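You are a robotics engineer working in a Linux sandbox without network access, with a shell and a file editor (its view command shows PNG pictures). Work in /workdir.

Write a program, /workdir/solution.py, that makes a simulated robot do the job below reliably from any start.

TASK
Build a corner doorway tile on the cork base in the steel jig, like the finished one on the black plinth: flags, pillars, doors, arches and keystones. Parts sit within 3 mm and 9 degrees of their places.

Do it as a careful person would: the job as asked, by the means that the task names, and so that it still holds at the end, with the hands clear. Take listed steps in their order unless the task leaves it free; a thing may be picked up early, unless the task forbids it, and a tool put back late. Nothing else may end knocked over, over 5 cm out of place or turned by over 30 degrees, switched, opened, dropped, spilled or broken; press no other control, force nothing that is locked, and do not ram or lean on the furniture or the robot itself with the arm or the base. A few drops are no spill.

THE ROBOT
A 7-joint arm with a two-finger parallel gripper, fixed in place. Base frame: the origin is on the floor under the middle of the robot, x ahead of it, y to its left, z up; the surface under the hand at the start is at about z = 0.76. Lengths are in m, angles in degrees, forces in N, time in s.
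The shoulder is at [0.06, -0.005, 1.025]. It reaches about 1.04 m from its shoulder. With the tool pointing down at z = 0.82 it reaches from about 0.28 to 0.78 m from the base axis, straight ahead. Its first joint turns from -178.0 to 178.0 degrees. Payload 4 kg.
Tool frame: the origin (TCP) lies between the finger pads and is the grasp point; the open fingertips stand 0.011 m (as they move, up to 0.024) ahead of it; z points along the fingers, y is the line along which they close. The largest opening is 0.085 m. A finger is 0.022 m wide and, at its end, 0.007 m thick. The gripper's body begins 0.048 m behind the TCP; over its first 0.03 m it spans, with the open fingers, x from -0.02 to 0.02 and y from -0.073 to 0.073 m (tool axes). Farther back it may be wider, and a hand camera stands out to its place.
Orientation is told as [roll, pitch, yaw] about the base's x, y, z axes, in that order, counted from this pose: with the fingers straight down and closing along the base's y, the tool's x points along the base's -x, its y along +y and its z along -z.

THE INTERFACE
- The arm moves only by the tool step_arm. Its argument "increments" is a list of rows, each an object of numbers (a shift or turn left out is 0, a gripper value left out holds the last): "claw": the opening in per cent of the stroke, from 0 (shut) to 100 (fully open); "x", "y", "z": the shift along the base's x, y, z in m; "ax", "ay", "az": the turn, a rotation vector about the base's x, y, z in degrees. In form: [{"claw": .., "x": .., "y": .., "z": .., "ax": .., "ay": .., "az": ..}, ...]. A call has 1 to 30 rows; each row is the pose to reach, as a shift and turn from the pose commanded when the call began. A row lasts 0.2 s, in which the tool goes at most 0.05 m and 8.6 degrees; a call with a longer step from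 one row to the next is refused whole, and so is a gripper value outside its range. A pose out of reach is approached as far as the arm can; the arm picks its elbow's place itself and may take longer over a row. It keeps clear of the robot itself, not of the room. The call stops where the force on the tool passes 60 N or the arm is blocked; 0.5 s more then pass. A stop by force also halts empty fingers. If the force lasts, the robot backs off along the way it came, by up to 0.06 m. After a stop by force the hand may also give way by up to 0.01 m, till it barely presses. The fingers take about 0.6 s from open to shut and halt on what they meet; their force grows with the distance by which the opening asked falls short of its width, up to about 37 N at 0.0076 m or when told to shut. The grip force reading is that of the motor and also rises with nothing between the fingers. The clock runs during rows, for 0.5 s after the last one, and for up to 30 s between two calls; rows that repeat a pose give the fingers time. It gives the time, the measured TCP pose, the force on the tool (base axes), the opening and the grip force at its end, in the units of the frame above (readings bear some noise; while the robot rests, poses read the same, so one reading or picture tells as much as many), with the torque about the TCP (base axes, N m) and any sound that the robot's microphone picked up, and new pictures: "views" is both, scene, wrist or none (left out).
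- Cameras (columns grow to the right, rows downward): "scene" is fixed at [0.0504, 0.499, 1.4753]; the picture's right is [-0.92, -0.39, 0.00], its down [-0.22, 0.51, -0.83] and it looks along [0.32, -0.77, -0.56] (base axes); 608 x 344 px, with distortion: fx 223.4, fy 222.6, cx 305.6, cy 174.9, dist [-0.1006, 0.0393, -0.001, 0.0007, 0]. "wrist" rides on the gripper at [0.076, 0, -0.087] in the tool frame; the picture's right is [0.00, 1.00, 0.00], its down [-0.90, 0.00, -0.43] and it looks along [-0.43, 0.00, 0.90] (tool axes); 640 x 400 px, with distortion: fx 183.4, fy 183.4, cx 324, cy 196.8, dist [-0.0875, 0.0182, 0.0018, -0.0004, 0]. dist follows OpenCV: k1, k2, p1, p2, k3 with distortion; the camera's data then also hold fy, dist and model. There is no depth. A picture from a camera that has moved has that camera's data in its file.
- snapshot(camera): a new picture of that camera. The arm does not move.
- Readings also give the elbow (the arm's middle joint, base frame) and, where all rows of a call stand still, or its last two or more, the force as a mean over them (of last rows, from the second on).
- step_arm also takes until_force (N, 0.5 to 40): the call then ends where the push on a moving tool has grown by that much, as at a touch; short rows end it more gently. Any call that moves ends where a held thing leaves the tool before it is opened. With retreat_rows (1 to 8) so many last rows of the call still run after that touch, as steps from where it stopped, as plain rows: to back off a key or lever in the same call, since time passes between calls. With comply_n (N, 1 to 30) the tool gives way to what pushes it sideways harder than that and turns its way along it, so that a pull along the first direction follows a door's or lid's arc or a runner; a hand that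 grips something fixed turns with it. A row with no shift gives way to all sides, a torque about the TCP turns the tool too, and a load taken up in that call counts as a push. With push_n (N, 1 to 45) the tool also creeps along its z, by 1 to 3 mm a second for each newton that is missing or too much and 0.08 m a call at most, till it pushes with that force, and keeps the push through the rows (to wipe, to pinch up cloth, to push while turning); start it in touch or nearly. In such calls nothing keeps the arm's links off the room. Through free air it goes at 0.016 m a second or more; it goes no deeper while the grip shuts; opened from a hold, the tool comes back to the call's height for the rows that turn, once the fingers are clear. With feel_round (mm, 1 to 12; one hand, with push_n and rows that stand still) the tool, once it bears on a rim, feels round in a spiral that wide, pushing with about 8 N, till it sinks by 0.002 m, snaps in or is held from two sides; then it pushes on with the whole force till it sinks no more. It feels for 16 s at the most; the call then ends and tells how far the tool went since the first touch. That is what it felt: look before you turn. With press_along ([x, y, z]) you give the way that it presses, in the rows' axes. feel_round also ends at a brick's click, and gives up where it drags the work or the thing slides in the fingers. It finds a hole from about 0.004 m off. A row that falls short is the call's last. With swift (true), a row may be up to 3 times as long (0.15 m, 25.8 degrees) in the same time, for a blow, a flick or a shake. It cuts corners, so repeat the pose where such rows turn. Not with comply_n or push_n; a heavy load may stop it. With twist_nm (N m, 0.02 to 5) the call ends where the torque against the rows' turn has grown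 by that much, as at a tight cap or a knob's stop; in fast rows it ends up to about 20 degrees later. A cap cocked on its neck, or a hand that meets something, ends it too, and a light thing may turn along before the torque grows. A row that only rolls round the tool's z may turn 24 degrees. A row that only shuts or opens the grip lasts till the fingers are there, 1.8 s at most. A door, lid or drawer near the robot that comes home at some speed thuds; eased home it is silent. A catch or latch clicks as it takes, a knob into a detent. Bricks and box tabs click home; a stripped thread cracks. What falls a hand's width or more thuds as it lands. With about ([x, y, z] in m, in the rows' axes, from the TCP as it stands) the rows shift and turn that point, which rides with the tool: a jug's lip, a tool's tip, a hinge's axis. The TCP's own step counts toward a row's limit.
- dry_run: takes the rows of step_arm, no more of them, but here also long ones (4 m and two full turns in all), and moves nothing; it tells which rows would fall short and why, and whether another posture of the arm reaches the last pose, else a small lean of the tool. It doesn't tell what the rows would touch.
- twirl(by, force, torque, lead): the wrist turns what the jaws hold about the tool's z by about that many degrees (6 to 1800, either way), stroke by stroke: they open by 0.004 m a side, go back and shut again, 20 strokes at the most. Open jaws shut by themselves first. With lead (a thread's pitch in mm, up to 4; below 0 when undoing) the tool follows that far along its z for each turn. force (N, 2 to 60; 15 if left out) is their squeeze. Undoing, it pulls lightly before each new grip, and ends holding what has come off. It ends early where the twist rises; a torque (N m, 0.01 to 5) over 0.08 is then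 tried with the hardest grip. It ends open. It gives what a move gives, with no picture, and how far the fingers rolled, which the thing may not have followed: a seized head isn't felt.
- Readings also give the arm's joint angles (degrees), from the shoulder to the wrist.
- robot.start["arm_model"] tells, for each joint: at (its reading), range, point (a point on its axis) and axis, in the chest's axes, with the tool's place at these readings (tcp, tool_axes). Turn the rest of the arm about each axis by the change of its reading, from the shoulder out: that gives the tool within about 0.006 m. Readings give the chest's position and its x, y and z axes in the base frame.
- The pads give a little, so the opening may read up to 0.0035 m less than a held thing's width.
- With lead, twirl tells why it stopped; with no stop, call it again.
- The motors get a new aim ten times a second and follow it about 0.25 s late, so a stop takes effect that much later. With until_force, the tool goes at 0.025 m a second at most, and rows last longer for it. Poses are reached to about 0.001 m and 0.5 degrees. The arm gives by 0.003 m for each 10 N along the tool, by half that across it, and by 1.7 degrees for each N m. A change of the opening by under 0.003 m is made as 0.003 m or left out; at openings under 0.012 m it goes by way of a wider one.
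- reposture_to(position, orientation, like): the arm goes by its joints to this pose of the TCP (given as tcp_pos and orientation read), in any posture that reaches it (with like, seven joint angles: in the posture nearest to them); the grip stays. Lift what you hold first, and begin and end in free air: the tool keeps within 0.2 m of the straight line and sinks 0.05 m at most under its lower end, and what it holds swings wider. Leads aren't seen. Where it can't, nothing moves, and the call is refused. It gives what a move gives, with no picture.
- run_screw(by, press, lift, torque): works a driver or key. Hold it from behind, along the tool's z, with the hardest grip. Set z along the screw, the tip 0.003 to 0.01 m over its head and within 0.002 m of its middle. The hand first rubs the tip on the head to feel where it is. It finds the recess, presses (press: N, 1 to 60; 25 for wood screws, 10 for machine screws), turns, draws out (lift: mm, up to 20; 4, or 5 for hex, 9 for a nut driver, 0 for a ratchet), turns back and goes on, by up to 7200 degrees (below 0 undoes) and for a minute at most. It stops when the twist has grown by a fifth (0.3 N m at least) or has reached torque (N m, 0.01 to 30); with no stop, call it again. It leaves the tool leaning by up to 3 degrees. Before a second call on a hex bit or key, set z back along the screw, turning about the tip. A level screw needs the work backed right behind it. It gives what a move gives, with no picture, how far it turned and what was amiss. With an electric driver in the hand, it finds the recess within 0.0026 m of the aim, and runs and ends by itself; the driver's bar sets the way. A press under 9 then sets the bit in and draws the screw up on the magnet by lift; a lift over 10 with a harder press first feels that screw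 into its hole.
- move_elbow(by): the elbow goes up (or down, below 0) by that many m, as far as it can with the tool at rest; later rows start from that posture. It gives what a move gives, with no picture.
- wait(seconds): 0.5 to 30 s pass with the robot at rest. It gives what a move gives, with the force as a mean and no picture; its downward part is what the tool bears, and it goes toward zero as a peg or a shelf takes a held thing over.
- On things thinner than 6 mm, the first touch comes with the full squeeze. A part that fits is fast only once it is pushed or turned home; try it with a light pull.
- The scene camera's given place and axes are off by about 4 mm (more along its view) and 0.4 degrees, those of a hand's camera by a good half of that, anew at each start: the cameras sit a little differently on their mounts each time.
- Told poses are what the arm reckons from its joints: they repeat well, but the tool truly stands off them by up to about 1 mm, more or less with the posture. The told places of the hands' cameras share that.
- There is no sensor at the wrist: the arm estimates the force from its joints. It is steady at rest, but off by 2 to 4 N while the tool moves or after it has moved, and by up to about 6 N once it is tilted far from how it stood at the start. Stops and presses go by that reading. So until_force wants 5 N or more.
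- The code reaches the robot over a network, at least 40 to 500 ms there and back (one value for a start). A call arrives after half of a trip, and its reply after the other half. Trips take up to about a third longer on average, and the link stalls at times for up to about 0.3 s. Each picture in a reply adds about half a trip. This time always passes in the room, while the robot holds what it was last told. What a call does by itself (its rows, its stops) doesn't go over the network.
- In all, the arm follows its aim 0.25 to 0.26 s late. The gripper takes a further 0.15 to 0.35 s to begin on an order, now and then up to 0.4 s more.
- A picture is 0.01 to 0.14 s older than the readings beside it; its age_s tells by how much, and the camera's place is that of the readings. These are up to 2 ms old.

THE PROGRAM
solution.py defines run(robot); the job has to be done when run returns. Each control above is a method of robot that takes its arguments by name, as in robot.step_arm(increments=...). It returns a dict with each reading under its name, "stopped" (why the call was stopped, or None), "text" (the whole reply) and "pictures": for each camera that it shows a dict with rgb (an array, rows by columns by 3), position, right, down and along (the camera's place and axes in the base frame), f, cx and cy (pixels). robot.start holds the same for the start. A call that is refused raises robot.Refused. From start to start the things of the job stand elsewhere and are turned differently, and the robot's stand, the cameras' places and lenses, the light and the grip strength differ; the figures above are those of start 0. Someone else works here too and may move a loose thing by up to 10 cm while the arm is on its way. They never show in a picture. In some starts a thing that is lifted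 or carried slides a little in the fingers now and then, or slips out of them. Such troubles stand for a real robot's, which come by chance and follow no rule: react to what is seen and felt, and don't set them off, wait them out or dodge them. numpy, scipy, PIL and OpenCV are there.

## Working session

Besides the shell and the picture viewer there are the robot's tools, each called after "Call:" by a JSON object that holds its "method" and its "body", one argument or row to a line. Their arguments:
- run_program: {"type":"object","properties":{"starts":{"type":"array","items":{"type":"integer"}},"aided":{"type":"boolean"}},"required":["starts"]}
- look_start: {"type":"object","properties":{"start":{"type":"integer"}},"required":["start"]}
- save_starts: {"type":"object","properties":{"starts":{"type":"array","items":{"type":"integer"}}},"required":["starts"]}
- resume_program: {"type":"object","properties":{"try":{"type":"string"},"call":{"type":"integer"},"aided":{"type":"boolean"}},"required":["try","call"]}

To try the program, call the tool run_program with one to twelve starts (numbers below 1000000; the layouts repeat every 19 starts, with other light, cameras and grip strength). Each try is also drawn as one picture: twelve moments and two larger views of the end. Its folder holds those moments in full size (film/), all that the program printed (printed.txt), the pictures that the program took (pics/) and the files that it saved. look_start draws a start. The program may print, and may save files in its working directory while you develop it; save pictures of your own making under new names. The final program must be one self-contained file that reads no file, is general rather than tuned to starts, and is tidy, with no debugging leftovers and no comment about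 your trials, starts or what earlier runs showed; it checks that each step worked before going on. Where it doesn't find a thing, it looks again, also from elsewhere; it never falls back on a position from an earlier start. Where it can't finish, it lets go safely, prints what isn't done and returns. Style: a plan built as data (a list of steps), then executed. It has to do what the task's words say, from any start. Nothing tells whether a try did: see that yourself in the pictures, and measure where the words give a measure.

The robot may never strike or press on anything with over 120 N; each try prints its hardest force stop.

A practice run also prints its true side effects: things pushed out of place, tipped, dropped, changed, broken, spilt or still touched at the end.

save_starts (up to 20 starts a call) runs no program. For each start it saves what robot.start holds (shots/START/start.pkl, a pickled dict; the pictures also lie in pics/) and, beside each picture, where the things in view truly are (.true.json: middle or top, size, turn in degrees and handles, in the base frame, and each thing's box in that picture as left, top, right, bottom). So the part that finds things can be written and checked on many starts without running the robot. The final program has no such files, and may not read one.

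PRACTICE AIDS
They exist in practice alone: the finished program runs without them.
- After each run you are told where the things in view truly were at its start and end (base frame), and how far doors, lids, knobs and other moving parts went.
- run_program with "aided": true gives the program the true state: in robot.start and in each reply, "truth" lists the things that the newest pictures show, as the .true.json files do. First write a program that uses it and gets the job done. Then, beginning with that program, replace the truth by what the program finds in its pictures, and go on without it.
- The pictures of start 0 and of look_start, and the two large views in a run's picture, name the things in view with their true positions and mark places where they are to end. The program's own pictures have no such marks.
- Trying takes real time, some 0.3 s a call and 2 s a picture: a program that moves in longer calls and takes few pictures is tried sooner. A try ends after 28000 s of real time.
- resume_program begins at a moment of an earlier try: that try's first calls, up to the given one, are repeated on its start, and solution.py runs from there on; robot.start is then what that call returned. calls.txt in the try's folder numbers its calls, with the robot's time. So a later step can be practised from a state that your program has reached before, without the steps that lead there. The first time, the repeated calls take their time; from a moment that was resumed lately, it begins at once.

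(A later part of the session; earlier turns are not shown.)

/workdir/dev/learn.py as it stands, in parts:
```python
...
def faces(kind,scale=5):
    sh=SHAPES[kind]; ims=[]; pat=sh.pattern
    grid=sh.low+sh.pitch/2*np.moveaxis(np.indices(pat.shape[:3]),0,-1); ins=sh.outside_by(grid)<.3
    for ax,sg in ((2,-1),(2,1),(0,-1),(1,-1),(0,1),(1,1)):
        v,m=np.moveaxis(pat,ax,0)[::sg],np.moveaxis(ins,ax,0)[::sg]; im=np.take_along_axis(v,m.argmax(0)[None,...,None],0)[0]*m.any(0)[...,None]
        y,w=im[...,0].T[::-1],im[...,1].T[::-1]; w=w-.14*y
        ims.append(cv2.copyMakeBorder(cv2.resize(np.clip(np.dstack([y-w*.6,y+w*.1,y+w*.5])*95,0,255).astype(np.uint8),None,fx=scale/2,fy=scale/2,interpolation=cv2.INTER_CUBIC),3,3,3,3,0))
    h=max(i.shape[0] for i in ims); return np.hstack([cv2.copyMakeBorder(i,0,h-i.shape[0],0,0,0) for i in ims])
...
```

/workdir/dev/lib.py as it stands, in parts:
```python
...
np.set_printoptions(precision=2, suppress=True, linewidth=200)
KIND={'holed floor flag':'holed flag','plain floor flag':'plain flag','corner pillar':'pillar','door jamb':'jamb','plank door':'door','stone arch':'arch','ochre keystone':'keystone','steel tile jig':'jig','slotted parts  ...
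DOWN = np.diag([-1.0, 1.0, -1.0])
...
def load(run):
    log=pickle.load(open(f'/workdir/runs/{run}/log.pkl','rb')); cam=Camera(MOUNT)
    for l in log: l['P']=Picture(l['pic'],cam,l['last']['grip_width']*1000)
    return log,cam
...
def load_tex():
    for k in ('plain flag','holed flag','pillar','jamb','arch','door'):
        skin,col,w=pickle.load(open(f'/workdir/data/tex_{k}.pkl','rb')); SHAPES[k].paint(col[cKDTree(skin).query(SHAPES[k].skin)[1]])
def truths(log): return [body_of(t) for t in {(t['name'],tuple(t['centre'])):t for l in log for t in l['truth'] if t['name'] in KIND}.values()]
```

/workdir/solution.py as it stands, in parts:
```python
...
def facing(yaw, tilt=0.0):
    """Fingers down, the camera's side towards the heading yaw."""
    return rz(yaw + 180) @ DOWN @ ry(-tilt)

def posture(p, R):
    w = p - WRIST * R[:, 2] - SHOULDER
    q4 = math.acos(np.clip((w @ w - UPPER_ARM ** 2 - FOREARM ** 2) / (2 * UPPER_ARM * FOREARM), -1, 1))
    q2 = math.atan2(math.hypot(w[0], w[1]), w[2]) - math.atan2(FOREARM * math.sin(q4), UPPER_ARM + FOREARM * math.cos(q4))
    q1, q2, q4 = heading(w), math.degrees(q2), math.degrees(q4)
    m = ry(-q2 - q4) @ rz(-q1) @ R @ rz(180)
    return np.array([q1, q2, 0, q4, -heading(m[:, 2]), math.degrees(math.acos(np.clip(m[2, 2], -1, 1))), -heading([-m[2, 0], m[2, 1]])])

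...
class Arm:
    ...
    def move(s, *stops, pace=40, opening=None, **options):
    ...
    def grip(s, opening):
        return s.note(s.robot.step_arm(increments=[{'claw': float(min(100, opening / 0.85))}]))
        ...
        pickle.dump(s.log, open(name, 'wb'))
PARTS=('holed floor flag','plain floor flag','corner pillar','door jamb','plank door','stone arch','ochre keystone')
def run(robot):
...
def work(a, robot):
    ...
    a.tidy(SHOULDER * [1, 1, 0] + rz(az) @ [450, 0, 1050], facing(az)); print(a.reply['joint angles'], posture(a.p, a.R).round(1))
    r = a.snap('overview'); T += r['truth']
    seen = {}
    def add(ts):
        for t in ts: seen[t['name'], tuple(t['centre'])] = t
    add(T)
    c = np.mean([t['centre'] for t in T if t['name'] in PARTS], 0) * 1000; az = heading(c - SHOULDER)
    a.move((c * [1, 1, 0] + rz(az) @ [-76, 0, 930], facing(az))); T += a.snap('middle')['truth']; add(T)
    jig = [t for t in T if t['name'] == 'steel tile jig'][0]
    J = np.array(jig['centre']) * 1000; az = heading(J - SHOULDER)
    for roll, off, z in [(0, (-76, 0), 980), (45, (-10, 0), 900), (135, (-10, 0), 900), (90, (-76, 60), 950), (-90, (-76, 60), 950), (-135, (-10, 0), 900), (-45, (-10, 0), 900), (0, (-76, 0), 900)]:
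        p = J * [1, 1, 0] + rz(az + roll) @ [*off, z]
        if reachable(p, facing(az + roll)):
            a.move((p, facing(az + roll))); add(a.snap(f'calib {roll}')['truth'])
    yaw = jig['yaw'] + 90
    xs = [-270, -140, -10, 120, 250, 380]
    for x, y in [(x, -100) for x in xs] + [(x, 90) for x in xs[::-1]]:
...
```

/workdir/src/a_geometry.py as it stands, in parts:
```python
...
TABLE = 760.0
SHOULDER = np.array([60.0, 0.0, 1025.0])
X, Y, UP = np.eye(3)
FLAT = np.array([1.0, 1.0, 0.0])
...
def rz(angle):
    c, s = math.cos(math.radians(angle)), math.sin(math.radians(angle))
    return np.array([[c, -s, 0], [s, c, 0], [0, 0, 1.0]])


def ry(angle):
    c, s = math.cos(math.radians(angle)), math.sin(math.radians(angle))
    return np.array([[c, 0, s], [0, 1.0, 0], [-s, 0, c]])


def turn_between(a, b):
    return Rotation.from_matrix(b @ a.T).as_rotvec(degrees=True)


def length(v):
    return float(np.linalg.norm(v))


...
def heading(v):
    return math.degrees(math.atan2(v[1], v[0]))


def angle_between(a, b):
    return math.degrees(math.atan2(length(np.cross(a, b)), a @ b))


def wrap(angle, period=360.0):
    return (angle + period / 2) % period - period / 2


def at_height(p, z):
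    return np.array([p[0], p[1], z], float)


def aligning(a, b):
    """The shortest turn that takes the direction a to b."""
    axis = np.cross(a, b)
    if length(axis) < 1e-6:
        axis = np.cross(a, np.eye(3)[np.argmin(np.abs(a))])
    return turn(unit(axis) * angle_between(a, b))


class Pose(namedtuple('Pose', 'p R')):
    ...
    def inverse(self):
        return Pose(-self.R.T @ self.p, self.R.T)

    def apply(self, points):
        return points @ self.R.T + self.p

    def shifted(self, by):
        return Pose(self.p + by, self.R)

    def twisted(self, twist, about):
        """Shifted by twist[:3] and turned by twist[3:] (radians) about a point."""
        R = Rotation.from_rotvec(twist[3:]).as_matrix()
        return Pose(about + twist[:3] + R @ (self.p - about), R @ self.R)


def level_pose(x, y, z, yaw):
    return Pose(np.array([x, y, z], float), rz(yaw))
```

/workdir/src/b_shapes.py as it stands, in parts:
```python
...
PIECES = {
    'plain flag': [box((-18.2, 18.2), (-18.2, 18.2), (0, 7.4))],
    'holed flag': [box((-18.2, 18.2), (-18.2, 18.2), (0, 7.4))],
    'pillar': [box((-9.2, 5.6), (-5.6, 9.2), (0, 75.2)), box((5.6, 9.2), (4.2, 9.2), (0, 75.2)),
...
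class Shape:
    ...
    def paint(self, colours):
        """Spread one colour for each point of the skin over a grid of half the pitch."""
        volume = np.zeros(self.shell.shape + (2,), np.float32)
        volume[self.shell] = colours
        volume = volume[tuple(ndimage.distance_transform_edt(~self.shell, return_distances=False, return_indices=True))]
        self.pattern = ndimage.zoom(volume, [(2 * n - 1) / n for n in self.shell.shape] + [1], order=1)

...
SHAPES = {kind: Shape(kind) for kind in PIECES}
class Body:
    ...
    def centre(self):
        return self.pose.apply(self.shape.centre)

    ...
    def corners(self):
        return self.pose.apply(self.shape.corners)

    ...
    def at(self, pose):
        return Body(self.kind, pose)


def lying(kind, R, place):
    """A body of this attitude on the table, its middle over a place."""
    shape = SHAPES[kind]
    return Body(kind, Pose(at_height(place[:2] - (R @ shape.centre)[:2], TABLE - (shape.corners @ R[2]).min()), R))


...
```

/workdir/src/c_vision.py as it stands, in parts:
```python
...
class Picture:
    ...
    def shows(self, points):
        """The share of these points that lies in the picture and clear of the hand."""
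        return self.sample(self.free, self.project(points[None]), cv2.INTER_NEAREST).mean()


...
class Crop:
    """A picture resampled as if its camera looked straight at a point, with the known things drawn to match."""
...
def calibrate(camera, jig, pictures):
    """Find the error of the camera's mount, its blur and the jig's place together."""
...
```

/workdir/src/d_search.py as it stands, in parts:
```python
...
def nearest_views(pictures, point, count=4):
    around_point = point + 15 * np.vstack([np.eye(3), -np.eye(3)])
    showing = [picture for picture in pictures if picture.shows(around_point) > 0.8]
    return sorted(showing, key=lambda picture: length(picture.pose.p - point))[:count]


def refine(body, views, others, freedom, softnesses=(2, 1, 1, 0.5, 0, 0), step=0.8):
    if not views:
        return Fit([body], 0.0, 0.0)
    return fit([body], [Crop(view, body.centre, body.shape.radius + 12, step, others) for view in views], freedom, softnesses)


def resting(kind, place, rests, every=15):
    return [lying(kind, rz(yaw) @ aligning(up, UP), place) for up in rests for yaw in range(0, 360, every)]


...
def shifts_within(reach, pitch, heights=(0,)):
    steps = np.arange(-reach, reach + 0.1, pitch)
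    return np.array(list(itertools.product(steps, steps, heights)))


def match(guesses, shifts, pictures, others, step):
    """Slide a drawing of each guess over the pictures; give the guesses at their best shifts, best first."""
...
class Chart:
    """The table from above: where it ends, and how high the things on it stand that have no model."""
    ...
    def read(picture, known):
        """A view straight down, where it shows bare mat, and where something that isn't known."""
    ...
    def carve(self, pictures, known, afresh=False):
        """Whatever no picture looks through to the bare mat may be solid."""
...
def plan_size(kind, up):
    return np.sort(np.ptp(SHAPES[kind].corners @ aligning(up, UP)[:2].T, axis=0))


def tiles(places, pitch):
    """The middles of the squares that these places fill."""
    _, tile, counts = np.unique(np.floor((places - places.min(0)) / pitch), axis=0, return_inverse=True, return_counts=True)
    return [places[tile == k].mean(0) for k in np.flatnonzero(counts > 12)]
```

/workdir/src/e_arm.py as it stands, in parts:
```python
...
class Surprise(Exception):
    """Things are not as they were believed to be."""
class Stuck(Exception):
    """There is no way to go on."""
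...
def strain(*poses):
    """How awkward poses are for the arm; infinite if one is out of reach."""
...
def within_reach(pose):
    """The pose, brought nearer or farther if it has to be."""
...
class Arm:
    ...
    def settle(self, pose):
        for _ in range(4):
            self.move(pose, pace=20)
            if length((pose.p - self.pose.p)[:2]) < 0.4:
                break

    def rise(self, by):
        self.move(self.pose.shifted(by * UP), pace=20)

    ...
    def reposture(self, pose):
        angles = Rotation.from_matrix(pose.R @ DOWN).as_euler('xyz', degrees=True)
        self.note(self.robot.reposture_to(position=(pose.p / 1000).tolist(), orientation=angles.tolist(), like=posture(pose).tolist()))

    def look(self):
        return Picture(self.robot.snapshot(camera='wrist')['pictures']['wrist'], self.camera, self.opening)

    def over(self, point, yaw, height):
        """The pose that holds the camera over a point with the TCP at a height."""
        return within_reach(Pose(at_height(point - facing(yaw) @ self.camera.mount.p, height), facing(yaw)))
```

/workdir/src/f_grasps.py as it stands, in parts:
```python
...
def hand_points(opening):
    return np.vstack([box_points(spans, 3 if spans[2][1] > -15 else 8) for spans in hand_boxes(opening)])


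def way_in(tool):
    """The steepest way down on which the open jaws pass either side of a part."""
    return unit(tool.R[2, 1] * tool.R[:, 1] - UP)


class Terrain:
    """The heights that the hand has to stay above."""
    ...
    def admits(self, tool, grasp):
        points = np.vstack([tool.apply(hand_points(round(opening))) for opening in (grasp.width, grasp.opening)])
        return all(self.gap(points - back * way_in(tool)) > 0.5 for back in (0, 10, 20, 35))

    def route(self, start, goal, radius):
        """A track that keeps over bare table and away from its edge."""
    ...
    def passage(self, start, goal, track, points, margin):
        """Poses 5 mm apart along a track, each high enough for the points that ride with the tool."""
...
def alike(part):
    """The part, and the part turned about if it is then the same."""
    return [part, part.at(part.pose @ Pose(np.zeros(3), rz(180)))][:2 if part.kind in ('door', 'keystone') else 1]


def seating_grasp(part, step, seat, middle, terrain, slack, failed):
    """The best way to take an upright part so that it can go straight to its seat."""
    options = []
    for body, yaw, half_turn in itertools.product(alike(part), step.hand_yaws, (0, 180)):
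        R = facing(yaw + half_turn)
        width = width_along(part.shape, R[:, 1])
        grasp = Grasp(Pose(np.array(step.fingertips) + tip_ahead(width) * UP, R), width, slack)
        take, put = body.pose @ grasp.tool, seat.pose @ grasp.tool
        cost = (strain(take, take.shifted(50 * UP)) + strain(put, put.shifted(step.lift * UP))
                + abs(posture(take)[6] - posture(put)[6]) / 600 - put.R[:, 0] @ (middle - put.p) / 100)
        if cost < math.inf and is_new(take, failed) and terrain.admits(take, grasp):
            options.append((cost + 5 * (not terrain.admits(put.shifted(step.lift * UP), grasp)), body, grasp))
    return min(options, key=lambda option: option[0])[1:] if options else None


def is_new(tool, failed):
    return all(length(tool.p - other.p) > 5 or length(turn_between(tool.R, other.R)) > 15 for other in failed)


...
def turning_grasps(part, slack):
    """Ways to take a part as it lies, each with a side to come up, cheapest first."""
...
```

```bash
cd /workdir; sed -i 's/strain(put, put.shifted(step.lift \* UP))/strain(put, Pose(at_height(put.p, TABLE + 165), put.R))/; s/terrain.admits(put.shifted(step.lift \* UP), grasp)/terrain.admits(put.shifted(30 * UP), grasp)/' src/f_grasps.py
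cat > src/g_bench.py <<'E'


# ---------------------------------------------------------------- the plan, and what is known of the bench

# place and yaw: the seat, in the jig's frame. hand_yaws and fingertips: the grasp, in the part's frame.
# drop: how far above its seat the part may be let go (the last flag's neighbours stop the fingers).
Step = namedtuple('Step', 'name kind place yaw hand_yaws fingertips drop')
PLAN = [
    Step('inner flag', 'plain flag', (19, -19, 12), 0, (0, 90), (0, 0, 1.8), 1.8),
    Step('first jamb flag', 'holed flag', (19, 19, 12), -90, (0,), (-8, 0, 1.8), 1.8),
    Step('second jamb flag', 'holed flag', (-19, -19, 12), 90, (90,), (0, 8, 1.8), 1.8),
    Step('corner flag', 'holed flag', (-19, 19, 12), 0, (0,), (-8, 0, 4), 6.5),
    Step('corner pillar', 'pillar', (-28.5, 28.5, 21), 0, (0, 90), (0, 0, 45), 1.8),
    Step('first jamb', 'jamb', (28.5, 28.5, 21), 0, (0,), (0, 0, 22), 1.8),
    Step('second jamb', 'jamb', (-28.5, -28.5, 21), -90, (0,), (0, 0, 22), 1.8),
    Step('first door', 'door', (0, 28.5, 21), 0, (0,), (0, 0, 36), 1.8),
    Step('second door', 'door', (-28.5, 0, 21), -90, (0,), (0, 0, 36), 1.8),
    Step('first arch', 'arch', (8, 28.5, 69), 0, (0,), (8, 0, 8), 1.8),
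    Step('second arch', 'arch', (-28.5, -8, 69), -90, (0,), (8, 0, 8), 1.8),
    Step('first keystone', 'keystone', (0, 28.5, 85), 0, (0,), (0, 0, 4), 1.8),
    Step('second keystone', 'keystone', (-28.5, 0, 85), -90, (0,), (0, 0, 4), 1.8),
]
FLAGS = ('plain flag', 'holed flag')


def is_sure(found, discount=0.0):
    return found.quality > (0.42 if found.body.kind == 'door' else 0.6) - discount


def is_steady(body):
    return any(angle_between(body.pose.R[2], up) < 0.1 for up in body.shape.rests)


def find_jig(picture):
    """The jig, up to quarter turns, anywhere in a picture from above."""
    guesses = [lying('jig', rz(yaw), picture.pose.p) for yaw in range(0, 90, 10)]
    guess, _ = match(guesses, shifts_within(480, 4), [picture], [], 4.0)[0]
    return refine(guess, [picture], [], ON_TABLE, (6, 5, 4, 3, 2, 2, 1), 2.0)


class Bench:
    def __init__(self, jig):
        self.jig, self.loose, self.built, self.chart = jig, [], [], None

    def seat(self, step):
        return Body(step.kind, self.jig.pose @ level_pose(*step.place, step.yaw))

    def assembly(self, but=None):
        return [self.jig] + [self.seat(step) for step in self.built if step != but]

    def bodies(self, but=None):
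        return self.assembly(but) + [body for body in self.loose if body is not but]

    def replace(self, body, *by):
        self.loose = [other for other in self.loose if other is not body] + list(by)

    def missing(self):
        wanted = Counter(step.kind for step in PLAN if step not in self.built)
        lacking = list(wanted - Counter(body.kind for body in self.loose))
        return lacking + ['holder'] * ('door' in lacking and not self.holders())

    def holders(self):
        return [body for body in self.loose if body.kind == 'holder']

    def refit_jig(self, views, held=(), freedom=LEVEL):
        crops = [Crop(view, self.jig.centre + 20 * UP, 100, 0.8, self.loose + list(held)) for view in views]
        found = fit(self.assembly(), crops, freedom, (2, 1, 0.5, 0, 0))
        if found.quality < 0.45:
            raise Surprise('the jig is not where it was')
        self.jig = found.body

    def misplacement(self, step, views):
        """The part as it is seen at a seat, and how far it is off in mm and in degrees."""
        seat = self.seat(step)
        found = refine(seat, views, self.bodies(but=step), ANY_WAY, (1.5, 1, 1, 0.5, 0, 0))
        return found, length(found.body.centre - seat.centre), length(turn_between(seat.pose.R, found.body.pose.R))

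    def reconsider(self, body, views):
        """Fit a loose body anew, against those poses and parts that look most like it."""
        others = self.bodies(but=body)
        found = refine(body, views, others, ON_TABLE if is_steady(body) else ANY_WAY)
        if views and is_steady(body) and body.kind in FLAGS + ('pillar', 'jamb') and found.quality > 0:
            R, kinds = found.body.pose.R, FLAGS if body.kind in FLAGS else [body.kind]
            turns = [rz(yaw) @ flip for yaw in (0, 90, 180, 270) for flip in (np.eye(3), ry(180))]
            rivals = [lying(kind, R @ change, found.body.centre) for kind in kinds for change in turns]
            rivals = [rival for rival in rivals if is_steady(rival)]
            found = max(found, identify(rivals, shifts_within(1, 1), views, others, ON_TABLE, 3), key=merit)
        return found

    def is_seen(self, body, picture):
        """False if the picture is clearly better explained without the body."""
        if picture.shows(body.corners) < 0.9:
            return True
        others = [other for other in self.bodies() if length(other.centre - body.centre) > 0.01]
        without, within = Crop(picture, body.centre, body.shape.radius + 8, 1.2, others).costs([body])
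        return within < 1.1 * without + 20

    def review(self, pictures):
        """Keep only what new pictures bear out."""
        for body in list(self.loose):
            found = self.reconsider(body, nearest_views(pictures, body.centre))
            self.replace(body, *[found.body] * is_sure(found, 0.1))
        for step in PLAN:
            if step not in self.built and any(other.kind != step.kind and other not in self.built for other in PLAN[:PLAN.index(step)]):
                break
            found, off, askew = self.misplacement(step, nearest_views(pictures, self.seat(step).centre))
            if step in self.built and (found.quality < 0 or (found.quality > 0.5 and (off > 4 or askew > 12))):
                self.built.remove(step)
            elif step not in self.built and found.quality > 0.45 and off < 2.2 and askew < 6:
                self.built.append(step)

    def likely_searches(self, blobs):
        """Guesses with their shifts for parts that lie on the table or stand in the holder."""
        for rests in (slice(1), slice(1, None)):
            for blob in blobs:
                yield [guess for kind in self.missing() for up in SHAPES[kind].rests[rests]
                       if np.all(np.abs(blob.size - plan_size(kind, up) - 10) < 20)
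                       for guess in resting(kind, blob.centre, [up])], shifts_within(14, 2), ON_TABLE
            for holder, side in itertools.product(self.holders(), (-21, 21)):
                door = Body('door', holder.pose @ level_pose(0, side, 5, 0))
                yield [door] * ('door' in self.missing()), np.outer(np.arange(-9, 10), holder.pose.R[:, 0]), ON_TABLE

    def crowded_searches(self, blobs):
        """The same for parts that touch something else."""
        for rests in (slice(1), slice(1, None)):
            for blob in sorted(blobs, key=lambda blob: blob.size[1] > 110):
                for place in tiles(blob.places, 32) if blob.size[1] < 110 or rests.start else []:
                    yield [guess for kind in self.missing() for up in SHAPES[kind].rests[rests]
                           if np.all(plan_size(kind, up) < blob.size + 10)
                           for guess in resting(kind, place, [up])], shifts_within(22, 2), ON_TABLE

    def hunt(self, searches, pictures):
        """Run searches till nothing is missing; give back the finds that are in doubt, best first."""
        doubts = []
        for guesses, shifts, freedom in searches:
            if not self.missing():
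                break
            views = nearest_views(pictures, guesses[0].centre) if guesses else []
            if views and all(length((body.centre - guesses[0].centre)[:2]) > 10 for body in self.loose):
                found = identify(guesses, shifts, views, self.bodies(), freedom)
                if is_sure(found):
                    self.loose.append(found.body)
                elif is_sure(found, 0.3):
                    doubts.append(found)
        return [found.body for found in sorted(doubts, key=lambda found: -found.quality)]
E
cat > src/h_job.py <<'E'


# ---------------------------------------------------------------- doing the job

# (turn of the hand, TCP offset along and across, TCP height above the table) for the views of the jig
CALIBRATION_VIEWS = [(45, -10, 0, 140), (135, -10, 0, 140), (90, -76, 60, 190), (-90, -76, 60, 190),
                     (-135, -10, 0, 140), (-45, -10, 0, 140), (0, -76, 0, 140)]
# (camera's place in the jig's frame, TCP height above the table) for the views of the bench
SURVEY_VIEWS = ([(x, -100, 165) for x in range(-270, 381, 130)] + [(x, 90, 165) for x in range(380, -271, -130)]
                + [(-190, 0, 260), (60, 0, 260), (310, 0, 260)])


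class Job:
    def __init__(self, robot):
        self.arm, self.bench, self.frame = Arm(robot), None, None
        self.held = self.grasp = None
        self.failed = []

    # ---- looking

    def locate_jig(self):
        arm, first = self.arm, heading(self.arm.pose.p - SHOULDER)
        for swing in (0, -40, 40, -80, 80):
            bearing = np.clip(first + swing, -160, 160)
            arm.reposture(Pose(at_height(SHOULDER + rz(bearing) @ X * 450, TABLE + 290), facing(bearing)))
            found = find_jig(arm.look())
            if found.quality > 0.3:
                arm.move(arm.over(found.body.centre, heading(found.body.centre - SHOULDER), TABLE + 220))
                picture = arm.look()
                found = find_jig(picture)
                if found.quality > 0.5:
                    return found.body, picture
        raise Stuck('the jig is not in sight')

    def measure_jig(self):
        """Find the jig, calibrate the camera on it, and tell by the pegs which way it faces."""
        jig, picture = self.locate_jig()
        pictures, bearing = [picture], heading(jig.centre - SHOULDER)
        for roll, along, across, height in CALIBRATION_VIEWS:
            pose = Pose(at_height(jig.centre + rz(bearing + roll) @ [along, across, 0], TABLE + height), facing(bearing + roll))
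            self.arm.move(within_reach(pose))
            pictures.append(self.arm.look())
        jig = calibrate(self.arm.camera, jig, pictures)
        turned = [jig.at(jig.pose @ level_pose(0, 0, 0, yaw)) for yaw in (0, 90, 180, 270)]
        jig = max((refine(body, pictures, [], ON_TABLE, (), 1.0) for body in turned), key=merit).body
        return calibrate(self.arm.camera, jig, pictures), pictures

    def look_from(self, point, bearing, distance, height):
        eye, wrist = point + distance * rz(bearing) @ X, posture(self.arm.pose)[6]
        poses = [Pose(at_height(eye - facing(yaw) @ self.arm.camera.mount.p, height), facing(yaw)) for yaw in bearing + np.arange(-90, 91, 45)]
        self.glide(within_reach(min(poses, key=lambda pose: min(strain(pose), 5 + abs(posture(pose)[6]) / 50) + abs(posture(pose)[6] - wrist) / 200)), 85)
        return self.arm.look()

    def look_round(self, point):
        outward = heading(point - SHOULDER)
        return [self.look_from(point, outward + bearing, 65, point[2] + 80) for bearing in (-135, -45, 45, 135)]

    def rise_to_overview(self):
        pose = self.arm.over(self.frame.p, heading(self.frame.R[:, 1]), TABLE + 220)
        self.glide(pose, 85)
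        if abs(self.arm.joints[2]) > 20:
            self.arm.reposture(self.arm.pose)

    def survey(self):
        """Look the whole bench over, and find every part that is not yet in its place."""
        near, pictures = self.arm.pose.p, []
        if self.bench is None:
            jig, pictures = self.measure_jig()
            self.bench, self.frame = Bench(jig), jig.pose
        bench = self.bench
        self.rise_to_overview()
        for x, y, height in SURVEY_VIEWS:
            self.arm.move(self.arm.over(self.frame.apply(np.array([x, y, 0])), heading(self.frame.R[:, 1]), TABLE + height))
            pictures.append(self.arm.look())
        if bench.chart is None:
            bench.chart = Chart(self.frame.p, pictures)
        else:
            self.relocate_jig(pictures)
            bench.review(pictures)
        for searches in (bench.likely_searches, bench.crowded_searches):
            bench.chart.carve(pictures, bench.bodies(), afresh=True)
            if not bench.missing():
                return
            blobs = sorted(bench.chart.blobs(), key=lambda blob: length((blob.centre - near)[:2]))
            doubts = bench.hunt(searches(blobs), pictures)
        for body in doubts[:4]:
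            if body.kind in bench.missing():
                close = self.look_round(body.centre)
                guesses = resting(body.kind, body.centre, body.shape.rests)
                bench.hunt([(guesses, shifts_within(16, 2), ON_TABLE)], close)
        bench.chart.carve(pictures, bench.bodies(), afresh=True)

    def relocate_jig(self, pictures):
        bench = self.bench
        bench.jig = lying('jig', bench.jig.pose.R, bench.jig.centre)
        try:
            bench.refit_jig(nearest_views(pictures, bench.jig.centre), freedom=ON_TABLE)
        except Surprise:
            bench.jig, _ = self.measure_jig()

    # ---- moving

    def glide(self, goal, opening):
        """Take the empty hand to a pose, or as low over it as is safe."""
        start = self.arm.pose
        if self.bench.chart is None:
            return self.arm.move(goal, opening=opening)
        terrain = Terrain(self.bench.chart, self.bench.bodies(), 6)
        points = np.vstack([hand_points(round(width)) for width in (opening, self.arm.opening)])
        way = terrain.passage(start, goal, np.array([start.p, goal.p]), points, 12)
        if length(way[0].p - start.p) > 1:
            self.arm.move(way[0], pace=20)
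        self.arm.move(*way[3:-1:3], way[-1], opening=opening)

    def carry(self, goal, margin=12):
        """Bring what is held over a pose of the tool, low over the table and round what stands on it."""
        start, terrain = self.arm.pose, Terrain(self.bench.chart, self.bench.bodies(), 4)
        points = np.vstack([hand_points(round(self.grasp.width)), self.held.pose.apply(self.held.shape.skin[::5])])
        radius = max(np.linalg.norm((self.held.corners @ pose.R.T)[:, :2], axis=1).max() for pose in (start, goal)) + 8
        level = Pose(at_height(goal.p, min(goal.p[2], start.p[2])), goal.R)
        for track in (terrain.route(start.p, goal.p, radius), np.array([start.p, goal.p])):
            way = terrain.passage(Pose(at_height(start.p, level.p[2]), start.R), level, track, points, margin)
            if strain(*way) < math.inf:
                break
        self.arm.move(*way[:-1:3], way[-1], pace=20)
        self.check_grip()

    # ---- handling parts

    def check_grip(self):
        if abs(self.arm.opening - self.grasp.width) > 3.2:
            raise Surprise(f'the {self.held.kind} is not in the fingers as it should be')

    def take(self, part, grasp):
        arm, bench = self.arm, self.bench
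        tool = part.pose @ grasp.tool
        inward = way_in(tool)
        above = part.corners[:, 2].max() + 12 - tool.apply(hand_points(round(grasp.opening)))[:, 2].min()
        ready = tool.shifted(above / inward[2] * inward)
        overhead = ready.shifted((part.centre - (ready @ arm.camera.mount).p) * FLAT + 25 * UP)
        pictures = []
        for pose in (overhead if strain(overhead) < math.inf else ready.shifted(40 * UP), ready):
            self.glide(pose, grasp.opening)
            pictures.append(arm.look())
        found = bench.reconsider(part, pictures)
        if not is_sure(found, 0.15):
            raise Surprise(f'the {part.kind} is not where it was')
        bench.replace(part, found.body)
        if found.body.kind != part.kind or length(found.body.centre - part.centre) > 4 or length(turn_between(part.pose.R, found.body.pose.R)) > 8:
            return False
        part, tool = found.body, found.body.pose @ grasp.tool
        self.failed.append(tool)
        arm.settle(tool.shifted((above - 6) / inward[2] * inward))
        if arm.move(tool, pace=5, guard=7):
            if length(arm.pose.p - tool.p) > 2.5:
                raise Surprise(f'the fingers met something at the {part.kind}')
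            arm.rise(0.7)
        arm.grip(0)
        hold = arm.pose.inverse() @ part.pose
        R = aligning(hold.R @ grasp.tool.R[:, 1], Y) @ hold.R
        self.grasp, self.held = grasp, part.at(Pose(hold.apply(part.shape.centre) * [1, 0, 1] - R @ part.shape.centre, R))
        try:
            self.check_grip()
        except Surprise:
            self.release()
            raise
        self.failed.pop()
        bench.replace(part)
        return True

    def in_hand(self):
        return self.held.at(self.arm.pose @ self.held.pose)

    def measure_hold(self, picture):
        """See how the part sits between the pads, where it can slide and pivot."""
        self.check_grip()
        part, (x, y, z), others = self.in_hand(), self.arm.pose.R.T, self.bench.bodies()
        freedom = np.array([np.r_[x, 0, 0, 0], np.r_[z, 0, 0, 0], np.r_[0, 0, 0, y]]).T
        found = refine(part, [picture], others, freedom, (2, 1.5, 1, 0.5, 0, 0, 0), 0.5)
        if not is_sure(found, 0.1):
            guesses = [part.at(part.pose.twisted(np.r_[0, 0, 0, angle * y], part.centre)) for angle in np.radians(range(-48, 49, 8))]
            shifts = shifts_within(18, 1.5) @ np.array([x, z, y])
            found = max(found, identify(guesses, shifts, [picture], others, freedom, 3), key=merit)
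        if not is_sure(found, 0.35):
            raise Surprise(f'the {part.kind} has shifted in the fingers')
        self.held = part.at(self.arm.pose.inverse() @ found.body.pose)

    def release(self):
        arm, part = self.arm, self.in_hand()
        arm.grip(min(self.grasp.opening, max(self.grasp.width, arm.opening) + 8))
        self.held = None
        depth = part.corners[:, 2].max() - arm.pose.apply(hand_points(round(arm.opening)))[:, 2].min()
        arm.move(arm.pose.shifted(-way_in(arm.pose) * (max(depth, 0) + 12)), pace=10)

    def insert(self, step):
        """Lower the held part onto its seat, feeling it in where it catches."""
        arm, bench = self.arm, self.bench
        self.carry(bench.seat(step).pose @ self.held.pose.inverse())
        for spiral in (1.5, 2.0, 3.0, None):
            picture = arm.look()
            bench.refit_jig([picture], [self.in_hand()])
            self.measure_hold(picture)
            part, seat = self.in_hand(), bench.seat(step)
            goal, off = seat.pose @ self.held.pose.inverse(), part.centre - seat.centre
            if off[2] < step.drop + 0.7 and length(off[:2]) < 2.2 and part.tilt < 7:
                return self.release()
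            if spiral is None or angle_between(goal.R[:, 2], -UP) > 12 or length(goal.p - (seat.pose @ self.grasp.tool).p) > 9:
                break
            if spiral > 1.5:
                arm.rise(5)
            arm.settle(Pose(at_height(goal.p, arm.pose.p[2] + goal.p[2] - arm.pose.p[2] + self.in_hand().centre[2] - seat.centre[2]), goal.R))
            arm.move(arm.pose.shifted((goal.p[2] - 2.5 - arm.pose.p[2]) * UP), pace=5, guard=6)
            self.check_grip()
            if arm.pose.p[2] - goal.p[2] > step.drop:
                arm.feel_in(spiral)
        raise Surprise(f'the {step.name} does not go in as it is held')

    def free_spot(self, held, grasp, up, near, terrain, step=None):
        """Where to put a held part down with a side up, so that there is room to take it again."""
        chart, bench = self.bench.chart, self.bench
        room, edge = (chart.CELL * ndimage.distance_transform_edt(mask)[::8, ::8] for mask in (terrain.heights <= TABLE, chart.table))
        places = chart.places(*np.indices(chart.table.shape)[:, ::8, ::8])
        out, way = (np.linalg.norm((places - point)[..., :2], axis=-1) for point in (SHOULDER, near))
        way = way + np.linalg.norm((places - bench.jig.centre)[..., :2], axis=-1)
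        cost = way / 10 + np.maximum(0, 75 - room) + np.maximum(0, 100 - edge) + np.maximum(0, np.abs(out - 520) - 90)
        cost[(room < held.shape.radius + 8) | (edge < 50)] = np.inf
        for index in np.argsort(cost, axis=None)[:min(60, np.isfinite(cost).sum())]:
            parts = resting(held.kind, places.reshape(-1, 3)[index], [up], 30)
            tools = [part.pose @ held.pose.inverse() for part in parts]
            costs = [strain(tool, tool.shifted(60 * UP)) + abs(posture(tool)[6]) / 400 for tool in tools]
            for k in np.argsort(costs)[:np.isfinite(costs).sum()]:
                if terrain.admits(tools[k].shifted(2 * UP), grasp) and (
                        step is None or up[2] < 1 or seating_grasp(parts[k], step, bench.seat(step), bench.jig.centre, terrain, 7, [])):
                    return parts[k]
        return None

    def set_down(self, target, blind=False):
        arm = self.arm
        self.carry(target.pose @ self.held.pose.inverse(), 40 if blind else 12)
        if not blind:
            self.measure_hold(arm.look())
        goal = target.pose @ self.held.pose.inverse()
        arm.move(Pose(at_height(goal.p, max(arm.pose.p[2], goal.p[2] + 8)), goal.R), pace=20)
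        arm.move(goal.shifted(-(15 if blind else 2.5) * UP), pace=5, guard=5)
        self.check_grip()
        self.release()
        self.bench.loose.append(target)

    def let_go(self):
        """Free the hand; what it still holds goes down on a clear spot."""
        if self.held is not None and self.arm.opening > 2.5:
            self.grasp = self.grasp._replace(width=self.arm.opening)
            part, terrain = self.in_hand(), Terrain(self.bench.chart, self.bench.bodies(), 4)
            for up in sorted(part.shape.rests, key=lambda up: -up @ part.pose.R[2])[:3]:
                target = self.free_spot(self.held, self.grasp, up, part.centre, terrain)
                if target is not None:
                    return self.set_down(target, blind=True)
            self.arm.move(self.arm.pose.shifted((TABLE - part.corners[:, 2].min()) * UP), pace=5, guard=5)
            self.release()
        self.held = None
        self.arm.rise(max(1, TABLE + 130 - self.arm.pose.p[2]))

    def choose(self, step):
        """A part for a step, its grasp, and where it has to be put down first if it can't go straight in."""
        bench, seat = self.bench, self.bench.seat(step)
        parts = sorted((body for body in bench.loose if body.kind == step.kind), key=lambda body: length(body.centre - bench.jig.centre))
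        if not parts:
            raise Surprise(f'no {step.kind} is in sight')
        for part, (slack, margin, leeway) in itertools.product(parts, ((7, 4, 12), (4, 2, 24), (2.5, 0, 36))):
            terrain = Terrain(bench.chart, bench.bodies(but=part), margin, leeway)
            direct = part.tilt < 4 and seating_grasp(part, step, seat, bench.jig.centre, terrain, slack, self.failed)
            if direct:
                return part, *direct, None
            ground, tries = Terrain(bench.chart, bench.bodies(but=part), 4), 0
            for grasp, up in turning_grasps(part, slack):
                tool = part.pose @ grasp.tool
                if strain(tool, tool.shifted(60 * UP)) < 2 and is_new(tool, self.failed) and terrain.admits(tool, grasp):
                    target = self.free_spot(part.at(grasp.tool.inverse()), grasp, up, part.centre, ground, step)
                    if target is not None:
                        return part, part, grasp, target
                    tries += 1
                    if tries == 10:
                        break
        raise Stuck(f'the {step.kind} lies where the fingers cannot take it')

    def confirm(self, step):
        """See that the part sits in its place, and that nothing else has moved."""
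        bench, seat = self.bench, self.bench.seat(step)
        bench.built.append(step)
        views = [self.look_from(seat.centre, heading(bench.jig.pose.R[:, 0]) + bearing, 70, seat.centre[2] + 70) for bearing in (-90, 0)]
        bench.refit_jig(views)
        found, off, askew = bench.misplacement(step, views)
        if found.quality < 0.2 or off > 2.6 or askew > 8:
            bench.built.remove(step)
            raise Surprise(f'the {step.name} does not sit right')
        self.rise_to_overview()
        picture = self.arm.look()
        if not all(bench.is_seen(body, picture) for body in bench.loose):
            raise Surprise('a loose part has moved')

    def attempt(self, step):
        known, part, grasp, target = self.choose(step)
        self.bench.replace(known, part)
        if not self.take(part, grasp):
            return
        if target is not None:
            return self.set_down(target)
        self.insert(step)
        self.confirm(step)

    def left_to_do(self):
        return [step for step in PLAN if self.bench is None or step not in self.bench.built]

    def build(self):
        attempts, unsure = Counter(), True
        while self.left_to_do():
            step = self.left_to_do()[0]
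            attempts[step] += 1
            if attempts[step] > 16:
                raise Stuck(f'the {step.name} failed again and again')
            try:
                if unsure:
                    self.let_go()
                    self.survey()
                    unsure = False
                else:
                    self.attempt(step)
            except (Surprise, self.arm.robot.Refused) as what:
                print(f'{step.name}: {what}')
                unsure = True


def run(robot):
    job = Job(robot)
    try:
        job.build()
    except Stuck as why:
        print(f'Stopped: {why}.')
    for _ in range(3):
        try:
            job.let_go()
            break
        except (Surprise, robot.Refused) as what:
            print(f'Letting go: {what}')
    undone = [step.name for step in job.left_to_do()]
    print('Not done: ' + ', '.join(undone) if undone else 'The tile is built.')
E
cat > dev/pack.py <<'E'
"""Quantise the learned patterns and write src/b2_patterns.py."""
import glob,pickle,textwrap
for f in ['/workdir/src/a_geometry.py','/workdir/src/b_shapes.py']: exec(open(f).read())
from scipy.cluster.vq import kmeans2
K=('plain flag','holed flag','pillar','jamb','door','arch'); C=[]
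for k in K:
    skin,col,w=pickle.load(open(f'/workdir/data/tex_{k}.pkl','rb')); C.append(col[cKDTree(skin).query(SHAPES[k].skin)[1]])
A=np.vstack(C); F=np.c_[np.log(A[:,0]+.25)/.09,(lambda w:w/(1+2.5*w)/.025)(A[:,1]/(A[:,0]+.25))]
cen,lab=kmeans2(F.astype(float),24,iter=40,minit='++',seed=1)
pal=np.array([A[lab==k].mean(0) for k in range(len(cen))]); order=np.lexsort((pal[:,0],pal[:,1]/pal[:,0]>.35)); pal=pal[order]; lab=np.argsort(order)[lab]
print('rms',np.sqrt(((F-cen[order][lab])**2).mean(0)))
blob=base64.b85encode(bz2.compress(lab.astype(np.uint8).tobytes(),9)).decode(); print(len(blob))
P=textwrap.fill(', '.join(f'({a:.2f},_{b:.2f})' for a,b in pal),120,initial_indent='    ',subsequent_indent='    ').replace('_',' ')
open('/workdir/src/y_patterns.py','w').write(f'''

# ---------------------------------------------------------------- the look of the parts
# The stones, joints and planks of each part: one palette index for each point of its skin, packed.

PATTERNED = {K}
PALETTE = np.float32([
{P}])
PATTERNS = """
'''+'\n'.join(blob[i:i+120] for i in range(0,len(blob),120))+'''
"""


def paint_parts():
    colours = PALETTE[np.frombuffer(bz2.decompress(base64.b85decode(''.join(PATTERNS.split()))), np.uint8)]
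    ends = np.cumsum([len(SHAPES[kind].skin) for kind in PATTERNED])
    for kind, own in zip(PATTERNED, np.split(colours, ends)):
        SHAPES[kind].paint(own)


paint_parts()
''')
E
python3 dev/pack.py
cat > dev/harness.py <<'E'


# ======== dev harness
import pickle, time, traceback, os
cv2.setNumThreads(1)
np.set_printoptions(precision=1, suppress=True, linewidth=200)
KIND={'holed floor flag':'holed flag','plain floor flag':'plain flag','corner pillar':'pillar','door jamb':'jamb','plank door':'door','stone arch':'arch','ochre keystone':'keystone','steel tile jig':'jig','slotted parts holder':'holder'}
LOG=[]; EV=[]; ST={'t':0,'n':0,'truth':None}; DIAG=[]
def say(*a): DIAG.append(f"[{ST['n']} {ST['t']:.0f}s] "+' '.join(map(str,a)))
_print=print
def print(*a): say('##',*a); _print(f"[{ST['n']}]",*[str(x)[:110] for x in a])
class Spy:
    def __init__(s,r): s.r=r; s.start=r.start; s.Refused=r.Refused; LOG.append(('start',{},r.start))
    def __getattr__(s,name):
        def call(**kw):
            r=getattr(s.r,name)(**kw); ST['n']+=1; ST['t']=r.get('time_s',ST['t']); LOG.append((name,kw,r))
            if r.get('truth'): ST['truth']=r['truth']
            if r.get('sound'): say('sound',r['sound'])
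            return r
        return call
def state(job):
    b=job.bench
    return dict(jig=tuple(b.jig.pose),loose=[(x.kind,tuple(x.pose)) for x in b.loose],built=[PLAN.index(s) for s in b.built],
                held=job.held and (job.held.kind,tuple(job.held.pose)),cam=(job.arm.camera.error,job.arm.camera.blur),n=ST['n']) if b else None
def vs_truth(body):
    c=[t for t in ST['truth'] or [] if KIND.get(t['name'])==body.kind]
    if not c: return ''
    t=min(c,key=lambda t:length(np.array(t['centre'])*1000-body.centre))
    return f"truth d {np.array(t['centre'])*1000-body.centre} yaw {wrap(t['yaw']-heading(body.pose.R[:,0])):.1f} tilt {t['tilt']}"
def wrapm(cls,name,after):
    f=getattr(cls,name)
    def g(self,*a,**k):
        t0=time.process_time(); r=f(self,*a,**k); after(self,r,time.process_time()-t0,*a,**k); return r
    setattr(cls,name,g)
LAST={}
_fit=fit
def fit(*a):
    LAST['fit']=r=_fit(*a); return r
def jf(job,body): return job.bench.jig.pose.inverse().apply(body.centre).round()
JOB=[]
def a_survey(job,r,dt):
    say('survey',f'{dt:.0f}s cpu','missing',job.bench.missing(),'built',len(job.bench.built),'cam',job.arm.camera.error*[1,1,1,57,57,57],f'{job.arm.camera.blur:.2f}',[(b.kind[:3],*map(int,jf(job,b)),round(b.tilt)) for b in job.bench.loose]); EV.append(('survey',state(job)))
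wrapm(Job,'survey',a_survey)
wrapm(Job,'choose',lambda job,r,dt,step: say('==',step.name,f'{dt:.1f}s','at',jf(job,r[1]),f'r {length((r[1].centre-SHOULDER)[:2]):.0f}','up',r[1].pose.R[2],'slack',r[2].slack,'direct' if r[3] is None else f"turn: close {r[2].tool.R[:,1]} slants {angle_between((r[1].pose@r[2].tool).R[:,2],-UP):.0f} {angle_between((r[3].pose@r[2].tool).R[:,2],-UP):.0f} -> up {r[3].pose.R[2]} at {jf(job,r[3])}"))
wrapm(Bench,'reconsider',lambda b,r,dt,body,views: len(views)==2 and (say('  examine',f'q {r.quality:.2f} moved',r.body.centre-body.centre,f'{length(turn_between(body.pose.R,r.body.pose.R)):.1f}',vs_truth(r.body)),EV.append(('examine',state(JOB[0]),(r.body.kind,tuple(r.body.pose))))))
wrapm(Job,'take',lambda job,r,dt,part,grasp: r and say('  took',f'w {job.arm.opening:.1f}','hold-nominal',job.held.centre-grasp.tool.inverse().apply(part.shape.centre)))
_rj=Bench.refit_jig
def refit_jig(b,*a,**k):
    j=b.jig
    try: _rj(b,*a,**k)
    finally: say('  jig',f"q {LAST['fit'].quality:.2f}",b.jig.pose.p-j.pose.p,f'{turn_between(j.pose.R,b.jig.pose.R)[2]:.1f} z {b.jig.pose.p[2]-TABLE:.1f}')
Bench.refit_jig=refit_jig
_mh=Job.measure_hold
def measure_hold(job,p):
    h=job.held; st=state(job); LAST['sure']=None
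    try: _mh(job,p)
    finally:
        step=job.left_to_do()[0]
        say('  hold',f"q {LAST['sure']}",(job.held.centre-h.centre)[[0,2]],f'{turn_between(h.pose.R,job.held.pose.R)[1]:.1f}','to seat',job.in_hand().centre-job.bench.seat(step).centre,vs_truth(job.in_hand())); EV.append(('hold',st,state(job)))
Job.measure_hold=measure_hold
_is=is_sure
def is_sure(found,discount=0.0):
    LAST['sure']=round(float(found.quality),2); return _is(found,discount)
_fi=Arm.feel_in
def feel_in(arm,w):
    p,t=arm.pose.p,ST['t']; job=JOB[0]; d=job.in_hand().centre-job.bench.seat(job.left_to_do()[0]).centre; _fi(arm,w); say('  FEEL',w,'from',d,'went',arm.pose.R.T@(arm.pose.p-p),f"{ST['t']-t:.0f}s")
Arm.feel_in=feel_in
wrapm(Bench,'misplacement',lambda b,r,dt,step,views: (say('  sits',step.name,f'q {r[0].quality:.2f}',b.jig.pose.R.T@(r[0].body.centre-b.seat(step).centre),f'{r[2]:.1f}',vs_truth(b.seat(step)) if len(views)==2 else ''),EV.append(('sits',state(JOB[0]),PLAN.index(step),len(views)))))
_id=identify
def identify(guesses,*a,**k):
    r=_id(guesses,*a,**k)
    if len(guesses)>16 and r.quality>.25: say('    id',r.body.kind,f'q {r.quality:.2f} g {r.gain:.0f}',jf(JOB[0],r.body),r.body.pose.R[2])
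    return r
_init=Job.__init__
def init(job,robot): JOB[:]=[job]; _init(job,robot)
Job.__init__=init
_run=run
def run(robot):
    t0=time.time()
    try: _run(Spy(robot))
    except Exception: _print(traceback.format_exc()[-1500:]); say(traceback.format_exc())
    finally:
        _print(f"calls {ST['n']} sim {ST['t']:.0f}s real {time.time()-t0:.0f}s cpu {time.process_time():.0f}s feels {sum('FEEL' in d for d in DIAG)}")
        if not os.environ.get('REPLAY'):
            pickle.dump((LOG,EV),open('log.pkl','wb')); open('diag.txt','w').write('\n'.join(DIAG)+'\n')
E
cat > dev/build.sh <<'E'
#!/bin/bash
# build.sh [extra dev files...]
cd /workdir; cat src/*.py "$@" > solution.py; python3 -c "import ast;ast.parse(open('solution.py').read())"; wc solution.py
E
chmod +x dev/build.sh; dev/build.sh dev/harness.py; python3 -c "
import time;t=time.time();exec(open('/workdir/solution.py').read());_print(time.time()-t)"
```

```text
rms [0.47541159 0.47078528]
10085
 1595  8605 86319 solution.py
0.7596771717071533
```

Call:
{"method": "run_program", "body": {
  "starts": [200,202],
  "aided": true
}}

```text
start 200: the program ran to its end; ended at 8 s after 3 calls; force stops 0; side effects: none; picture: runs/013_start200/film.png
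truly, at the start (base frame, m): holed floor flag middle [0.097, -0.504, 0.764], turned -135.0 degrees; holed floor flag middle [0.414, -0.404, 0.764], turned -76.0 degrees; holed floor flag middle [0.33, -0.64, 0.764], turned -153.0 degrees; plain floor flag middle [0.155, -0.41, 0.764], turned 174.0 degrees; corner pillar middle [0.285, -0.405, 0.798], turned 137.0 degrees; door jamb middle [-0.043, -0.476, 0.788], turned 66.0 degrees; door jamb middle [0.34, -0.465, 0.788], turned -38.0 degrees; plank door middle [0.012, -0.57, 0.795], turned -179.0 degrees; plank door middle [0.011, -0.528, 0.795], turned -179.0 degrees; stone arch middle [0.395, -0.477, 0.774], turned 75.0 degrees; stone arch middle [-0.153, -0.431, 0.774], turned 91.0 degrees; ochre keystone middle [0.164, -0.36, 0.768], turned -176.0 degrees; ochre keystone middle [0.209, -0.367, 0.768], turned -59.0 degrees; steel tile jig middle [0.22, -0.525, 0.777], turned 180.0 degrees; rough plaster cast middle [0.2, -0.66, 0.766], turned 180.0 degrees; slotted parts holder middle [0.012, -0.549, 0.769], turned -179.0 degrees
truly, at the end (base frame, m): holed floor flag middle [0.097, -0.504, 0.764], turned -135.0 degrees; holed floor flag middle [0.414, -0.404, 0.764], turned -76.0 degrees; holed floor flag middle [0.33, -0.64, 0.764], turned -153.0 degrees; plain floor flag middle [0.155, -0.41, 0.764], turned 174.0 degrees; corner pillar middle [0.285, -0.405, 0.798], turned 137.0 degrees; door jamb middle [-0.043, -0.476, 0.788], turned 66.0 degrees; door jamb middle [0.34, -0.465, 0.788], turned -38.0 degrees; plank door middle [0.012, -0.57, 0.795], turned -179.0 degrees; plank door middle [0.011, -0.528, 0.795], turned -179.0 degrees; stone arch middle [0.395, -0.477, 0.774], turned 75.0 degrees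; stone arch middle [-0.153, -0.431, 0.774], turned 91.0 degrees; ochre keystone middle [0.164, -0.36, 0.768], turned -176.0 degrees; ochre keystone middle [0.209, -0.367, 0.768], turned -59.0 degrees; steel tile jig middle [0.22, -0.525, 0.777], turned 180.0 degrees; rough plaster cast middle [0.2, -0.66, 0.766], turned 180.0 degrees; slotted parts holder middle [0.012, -0.549, 0.769], turned -179.0 degrees
Traceback (most recent call last):
  File "solution.py", line 1590, in run
    try: _run(Spy(robot))
         ~~~~^^^^^^^^^^^^
  File "solution.py", line 1393, in run
    job.build()
    ~~~~~~~~~^^
  File "solution.py", line 1381, in build
    self.survey()
    ~~~~~~~~~~~^^
  File "solution.py", line 1543, in g
    t0=time.process_time(); r=f(self,*a,**k); after(self,r,time.process_time()-t0,*a,**k); return r
                              ~^^^^^^^^^^^^^
  File "solution.py", line 1125, in survey
    jig, pictures = self.measure_jig()
                    ~~~~~~~~~~~~~~~~^^
  File "solution.py", line 1094, in measure_jig
    jig, picture = self.locate_jig()
                   ~~~~~~~~~~~~~~~^^
  File "solution.py", line 1083, in locate_jig
    found = find_jig(arm.look())
  File "solution.py", line 949, in find_jig
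    guess, _ = match(guesses, shifts_within(480, 4), [picture], [], 4.0)[0]
               ~~~~~^^^^^^^^^^^^^^^^^^^^^^^^^^^^^^^^^^^^^^^^^^^^^^^^^^^^
  File "solution.py", line 538, in match
    costs[row, k] += cv2.remap(cost, places, None, cv2.INTER_LINEAR, borderMode=cv2.BORDER_REPLICATE)[0]
                     ~~~~~~~~~^^^^^^^^^^^^^^^^^^^^^^^^^^^^^^^^^^^^^^^^^^^^^^^^^^^^^^^^^^^^^^^^^^^^^^^
cv2.error: OpenCV(4.12.0) /io/opencv/modules/imgproc/src/imgwarp.cpp:1713: error: (-215:Assertion failed) dst.cols < SHRT_MAX && dst.rows < SHRT_MAX && src.cols < SHRT_MAX && src.rows < SHRT_MAX in function 'remap'


calls 3 sim 8s real 5s cpu 1s feels 0

start 202: the program ran to its end; ended at 10 s after 3 calls; force stops 0; side effects: none; picture: runs/013_start202/film.png
truly, at the start (base frame, m): holed floor flag middle [0.215, -0.271, 0.764], turned 155.0 degrees; holed floor flag middle [0.306, -0.188, 0.764], turned -94.0 degrees; holed floor flag middle [0.428, -0.081, 0.764], turned -9.0 degrees; plain floor flag middle [0.546, -0.229, 0.764], turned -3.0 degrees; corner pillar middle [0.271, -0.252, 0.798], turned 149.0 degrees; door jamb middle [0.2, -0.463, 0.788], turned -70.0 degrees; door jamb middle [0.397, -0.143, 0.788], turned 75.0 degrees; plank door middle [0.262, -0.411, 0.795], turned -147.0 degrees; plank door middle [0.239, -0.376, 0.795], turned -147.0 degrees; stone arch middle [0.322, -0.345, 0.774], turned 170.0 degrees; stone arch middle [0.474, -0.029, 0.774], turned 137.0 degrees; ochre keystone middle [0.548, -0.12, 0.768], turned -64.0 degrees; ochre keystone middle [0.63, -0.17, 0.768], turned -41.0 degrees; finished sample tile middle [0.622, -0.021, 0.818], turned -135.0 degrees; open tile box middle [0.781, -0.074, 0.777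], turned -135.0 degrees; steel tile jig middle [0.421, -0.251, 0.777], turned -135.0 degrees
truly, at the end (base frame, m): holed floor flag middle [0.215, -0.271, 0.764], turned 155.0 degrees; holed floor flag middle [0.306, -0.188, 0.764], turned -94.0 degrees; holed floor flag middle [0.428, -0.081, 0.764], turned -9.0 degrees; plain floor flag middle [0.546, -0.229, 0.764], turned -3.0 degrees; corner pillar middle [0.271, -0.252, 0.798], turned 149.0 degrees; door jamb middle [0.2, -0.463, 0.788], turned -70.0 degrees; door jamb middle [0.397, -0.143, 0.788], turned 75.0 degrees; plank door middle [0.262, -0.411, 0.795], turned -147.0 degrees; plank door middle [0.239, -0.376, 0.795], turned -147.0 degrees; stone arch middle [0.322, -0.345, 0.774], turned 170.0 degrees; stone arch middle [0.474, -0.029, 0.774], turned 137.0 degrees; ochre keystone middle [0.548, -0.12, 0.768], turned -64.0 degrees; ochre keystone middle [0.63, -0.17, 0.768], turned -41.0 degrees; finished sample tile middle [0.622, -0.021, 0.818], turned -135.0 degrees; steel tile jig middle [0.421, -0.251, 0.777], turned -135.0 degrees; open tile box middle [0.781, -0.074, 0.777], turned -135.0 degrees
Traceback (most recent call last):
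  File "solution.py", line 1590, in run
    try: _run(Spy(robot))
         ~~~~^^^^^^^^^^^^
  File "solution.py", line 1393, in run
    job.build()
    ~~~~~~~~~^^
  File "solution.py", line 1381, in build
    self.survey()
    ~~~~~~~~~~~^^
  File "solution.py", line 1543, in g
    t0=time.process_time(); r=f(self,*a,**k); after(self,r,time.process_time()-t0,*a,**k); return r
                              ~^^^^^^^^^^^^^
  File "solution.py", line 1125, in survey
    jig, pictures = self.measure_jig()
                    ~~~~~~~~~~~~~~~~^^
  File "solution.py", line 1094, in measure_jig
    jig, picture = self.locate_jig()
                   ~~~~~~~~~~~~~~~^^
  File "solution.py", line 1083, in locate_jig
    found = find_jig(arm.look())
  File "solution.py", line 949, in find_jig
    guess, _ = match(guesses, shifts_within(480, 4), [picture], [], 4.0)[0]
               ~~~~~^^^^^^^^^^^^^^^^^^^^^^^^^^^^^^^^^^^^^^^^^^^^^^^^^^^^
  File "solution.py", line 538, in match
    costs[row, k] += cv2.remap(cost, places, None, cv2.INTER_LINEAR, borderMode=cv2.BORDER_REPLICATE)[0]
                     ~~~~~~~~~^^^^^^^^^^^^^^^^^^^^^^^^^^^^^^^^^^^^^^^^^^^^^^^^^^^^^^^^^^^^^^^^^^^^^^^
cv2.error: OpenCV(4.12.0) /io/opencv/modules/imgproc/src/imgwarp.cpp:1713: error: (-215:Assertion failed) dst.cols < SHRT_MAX && dst.rows < SHRT_MAX && src.cols < SHRT_MAX && src.rows < SHRT_MAX in function 'remap'


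calls 3 sim 10s real 6s cpu 1s feels 0
```

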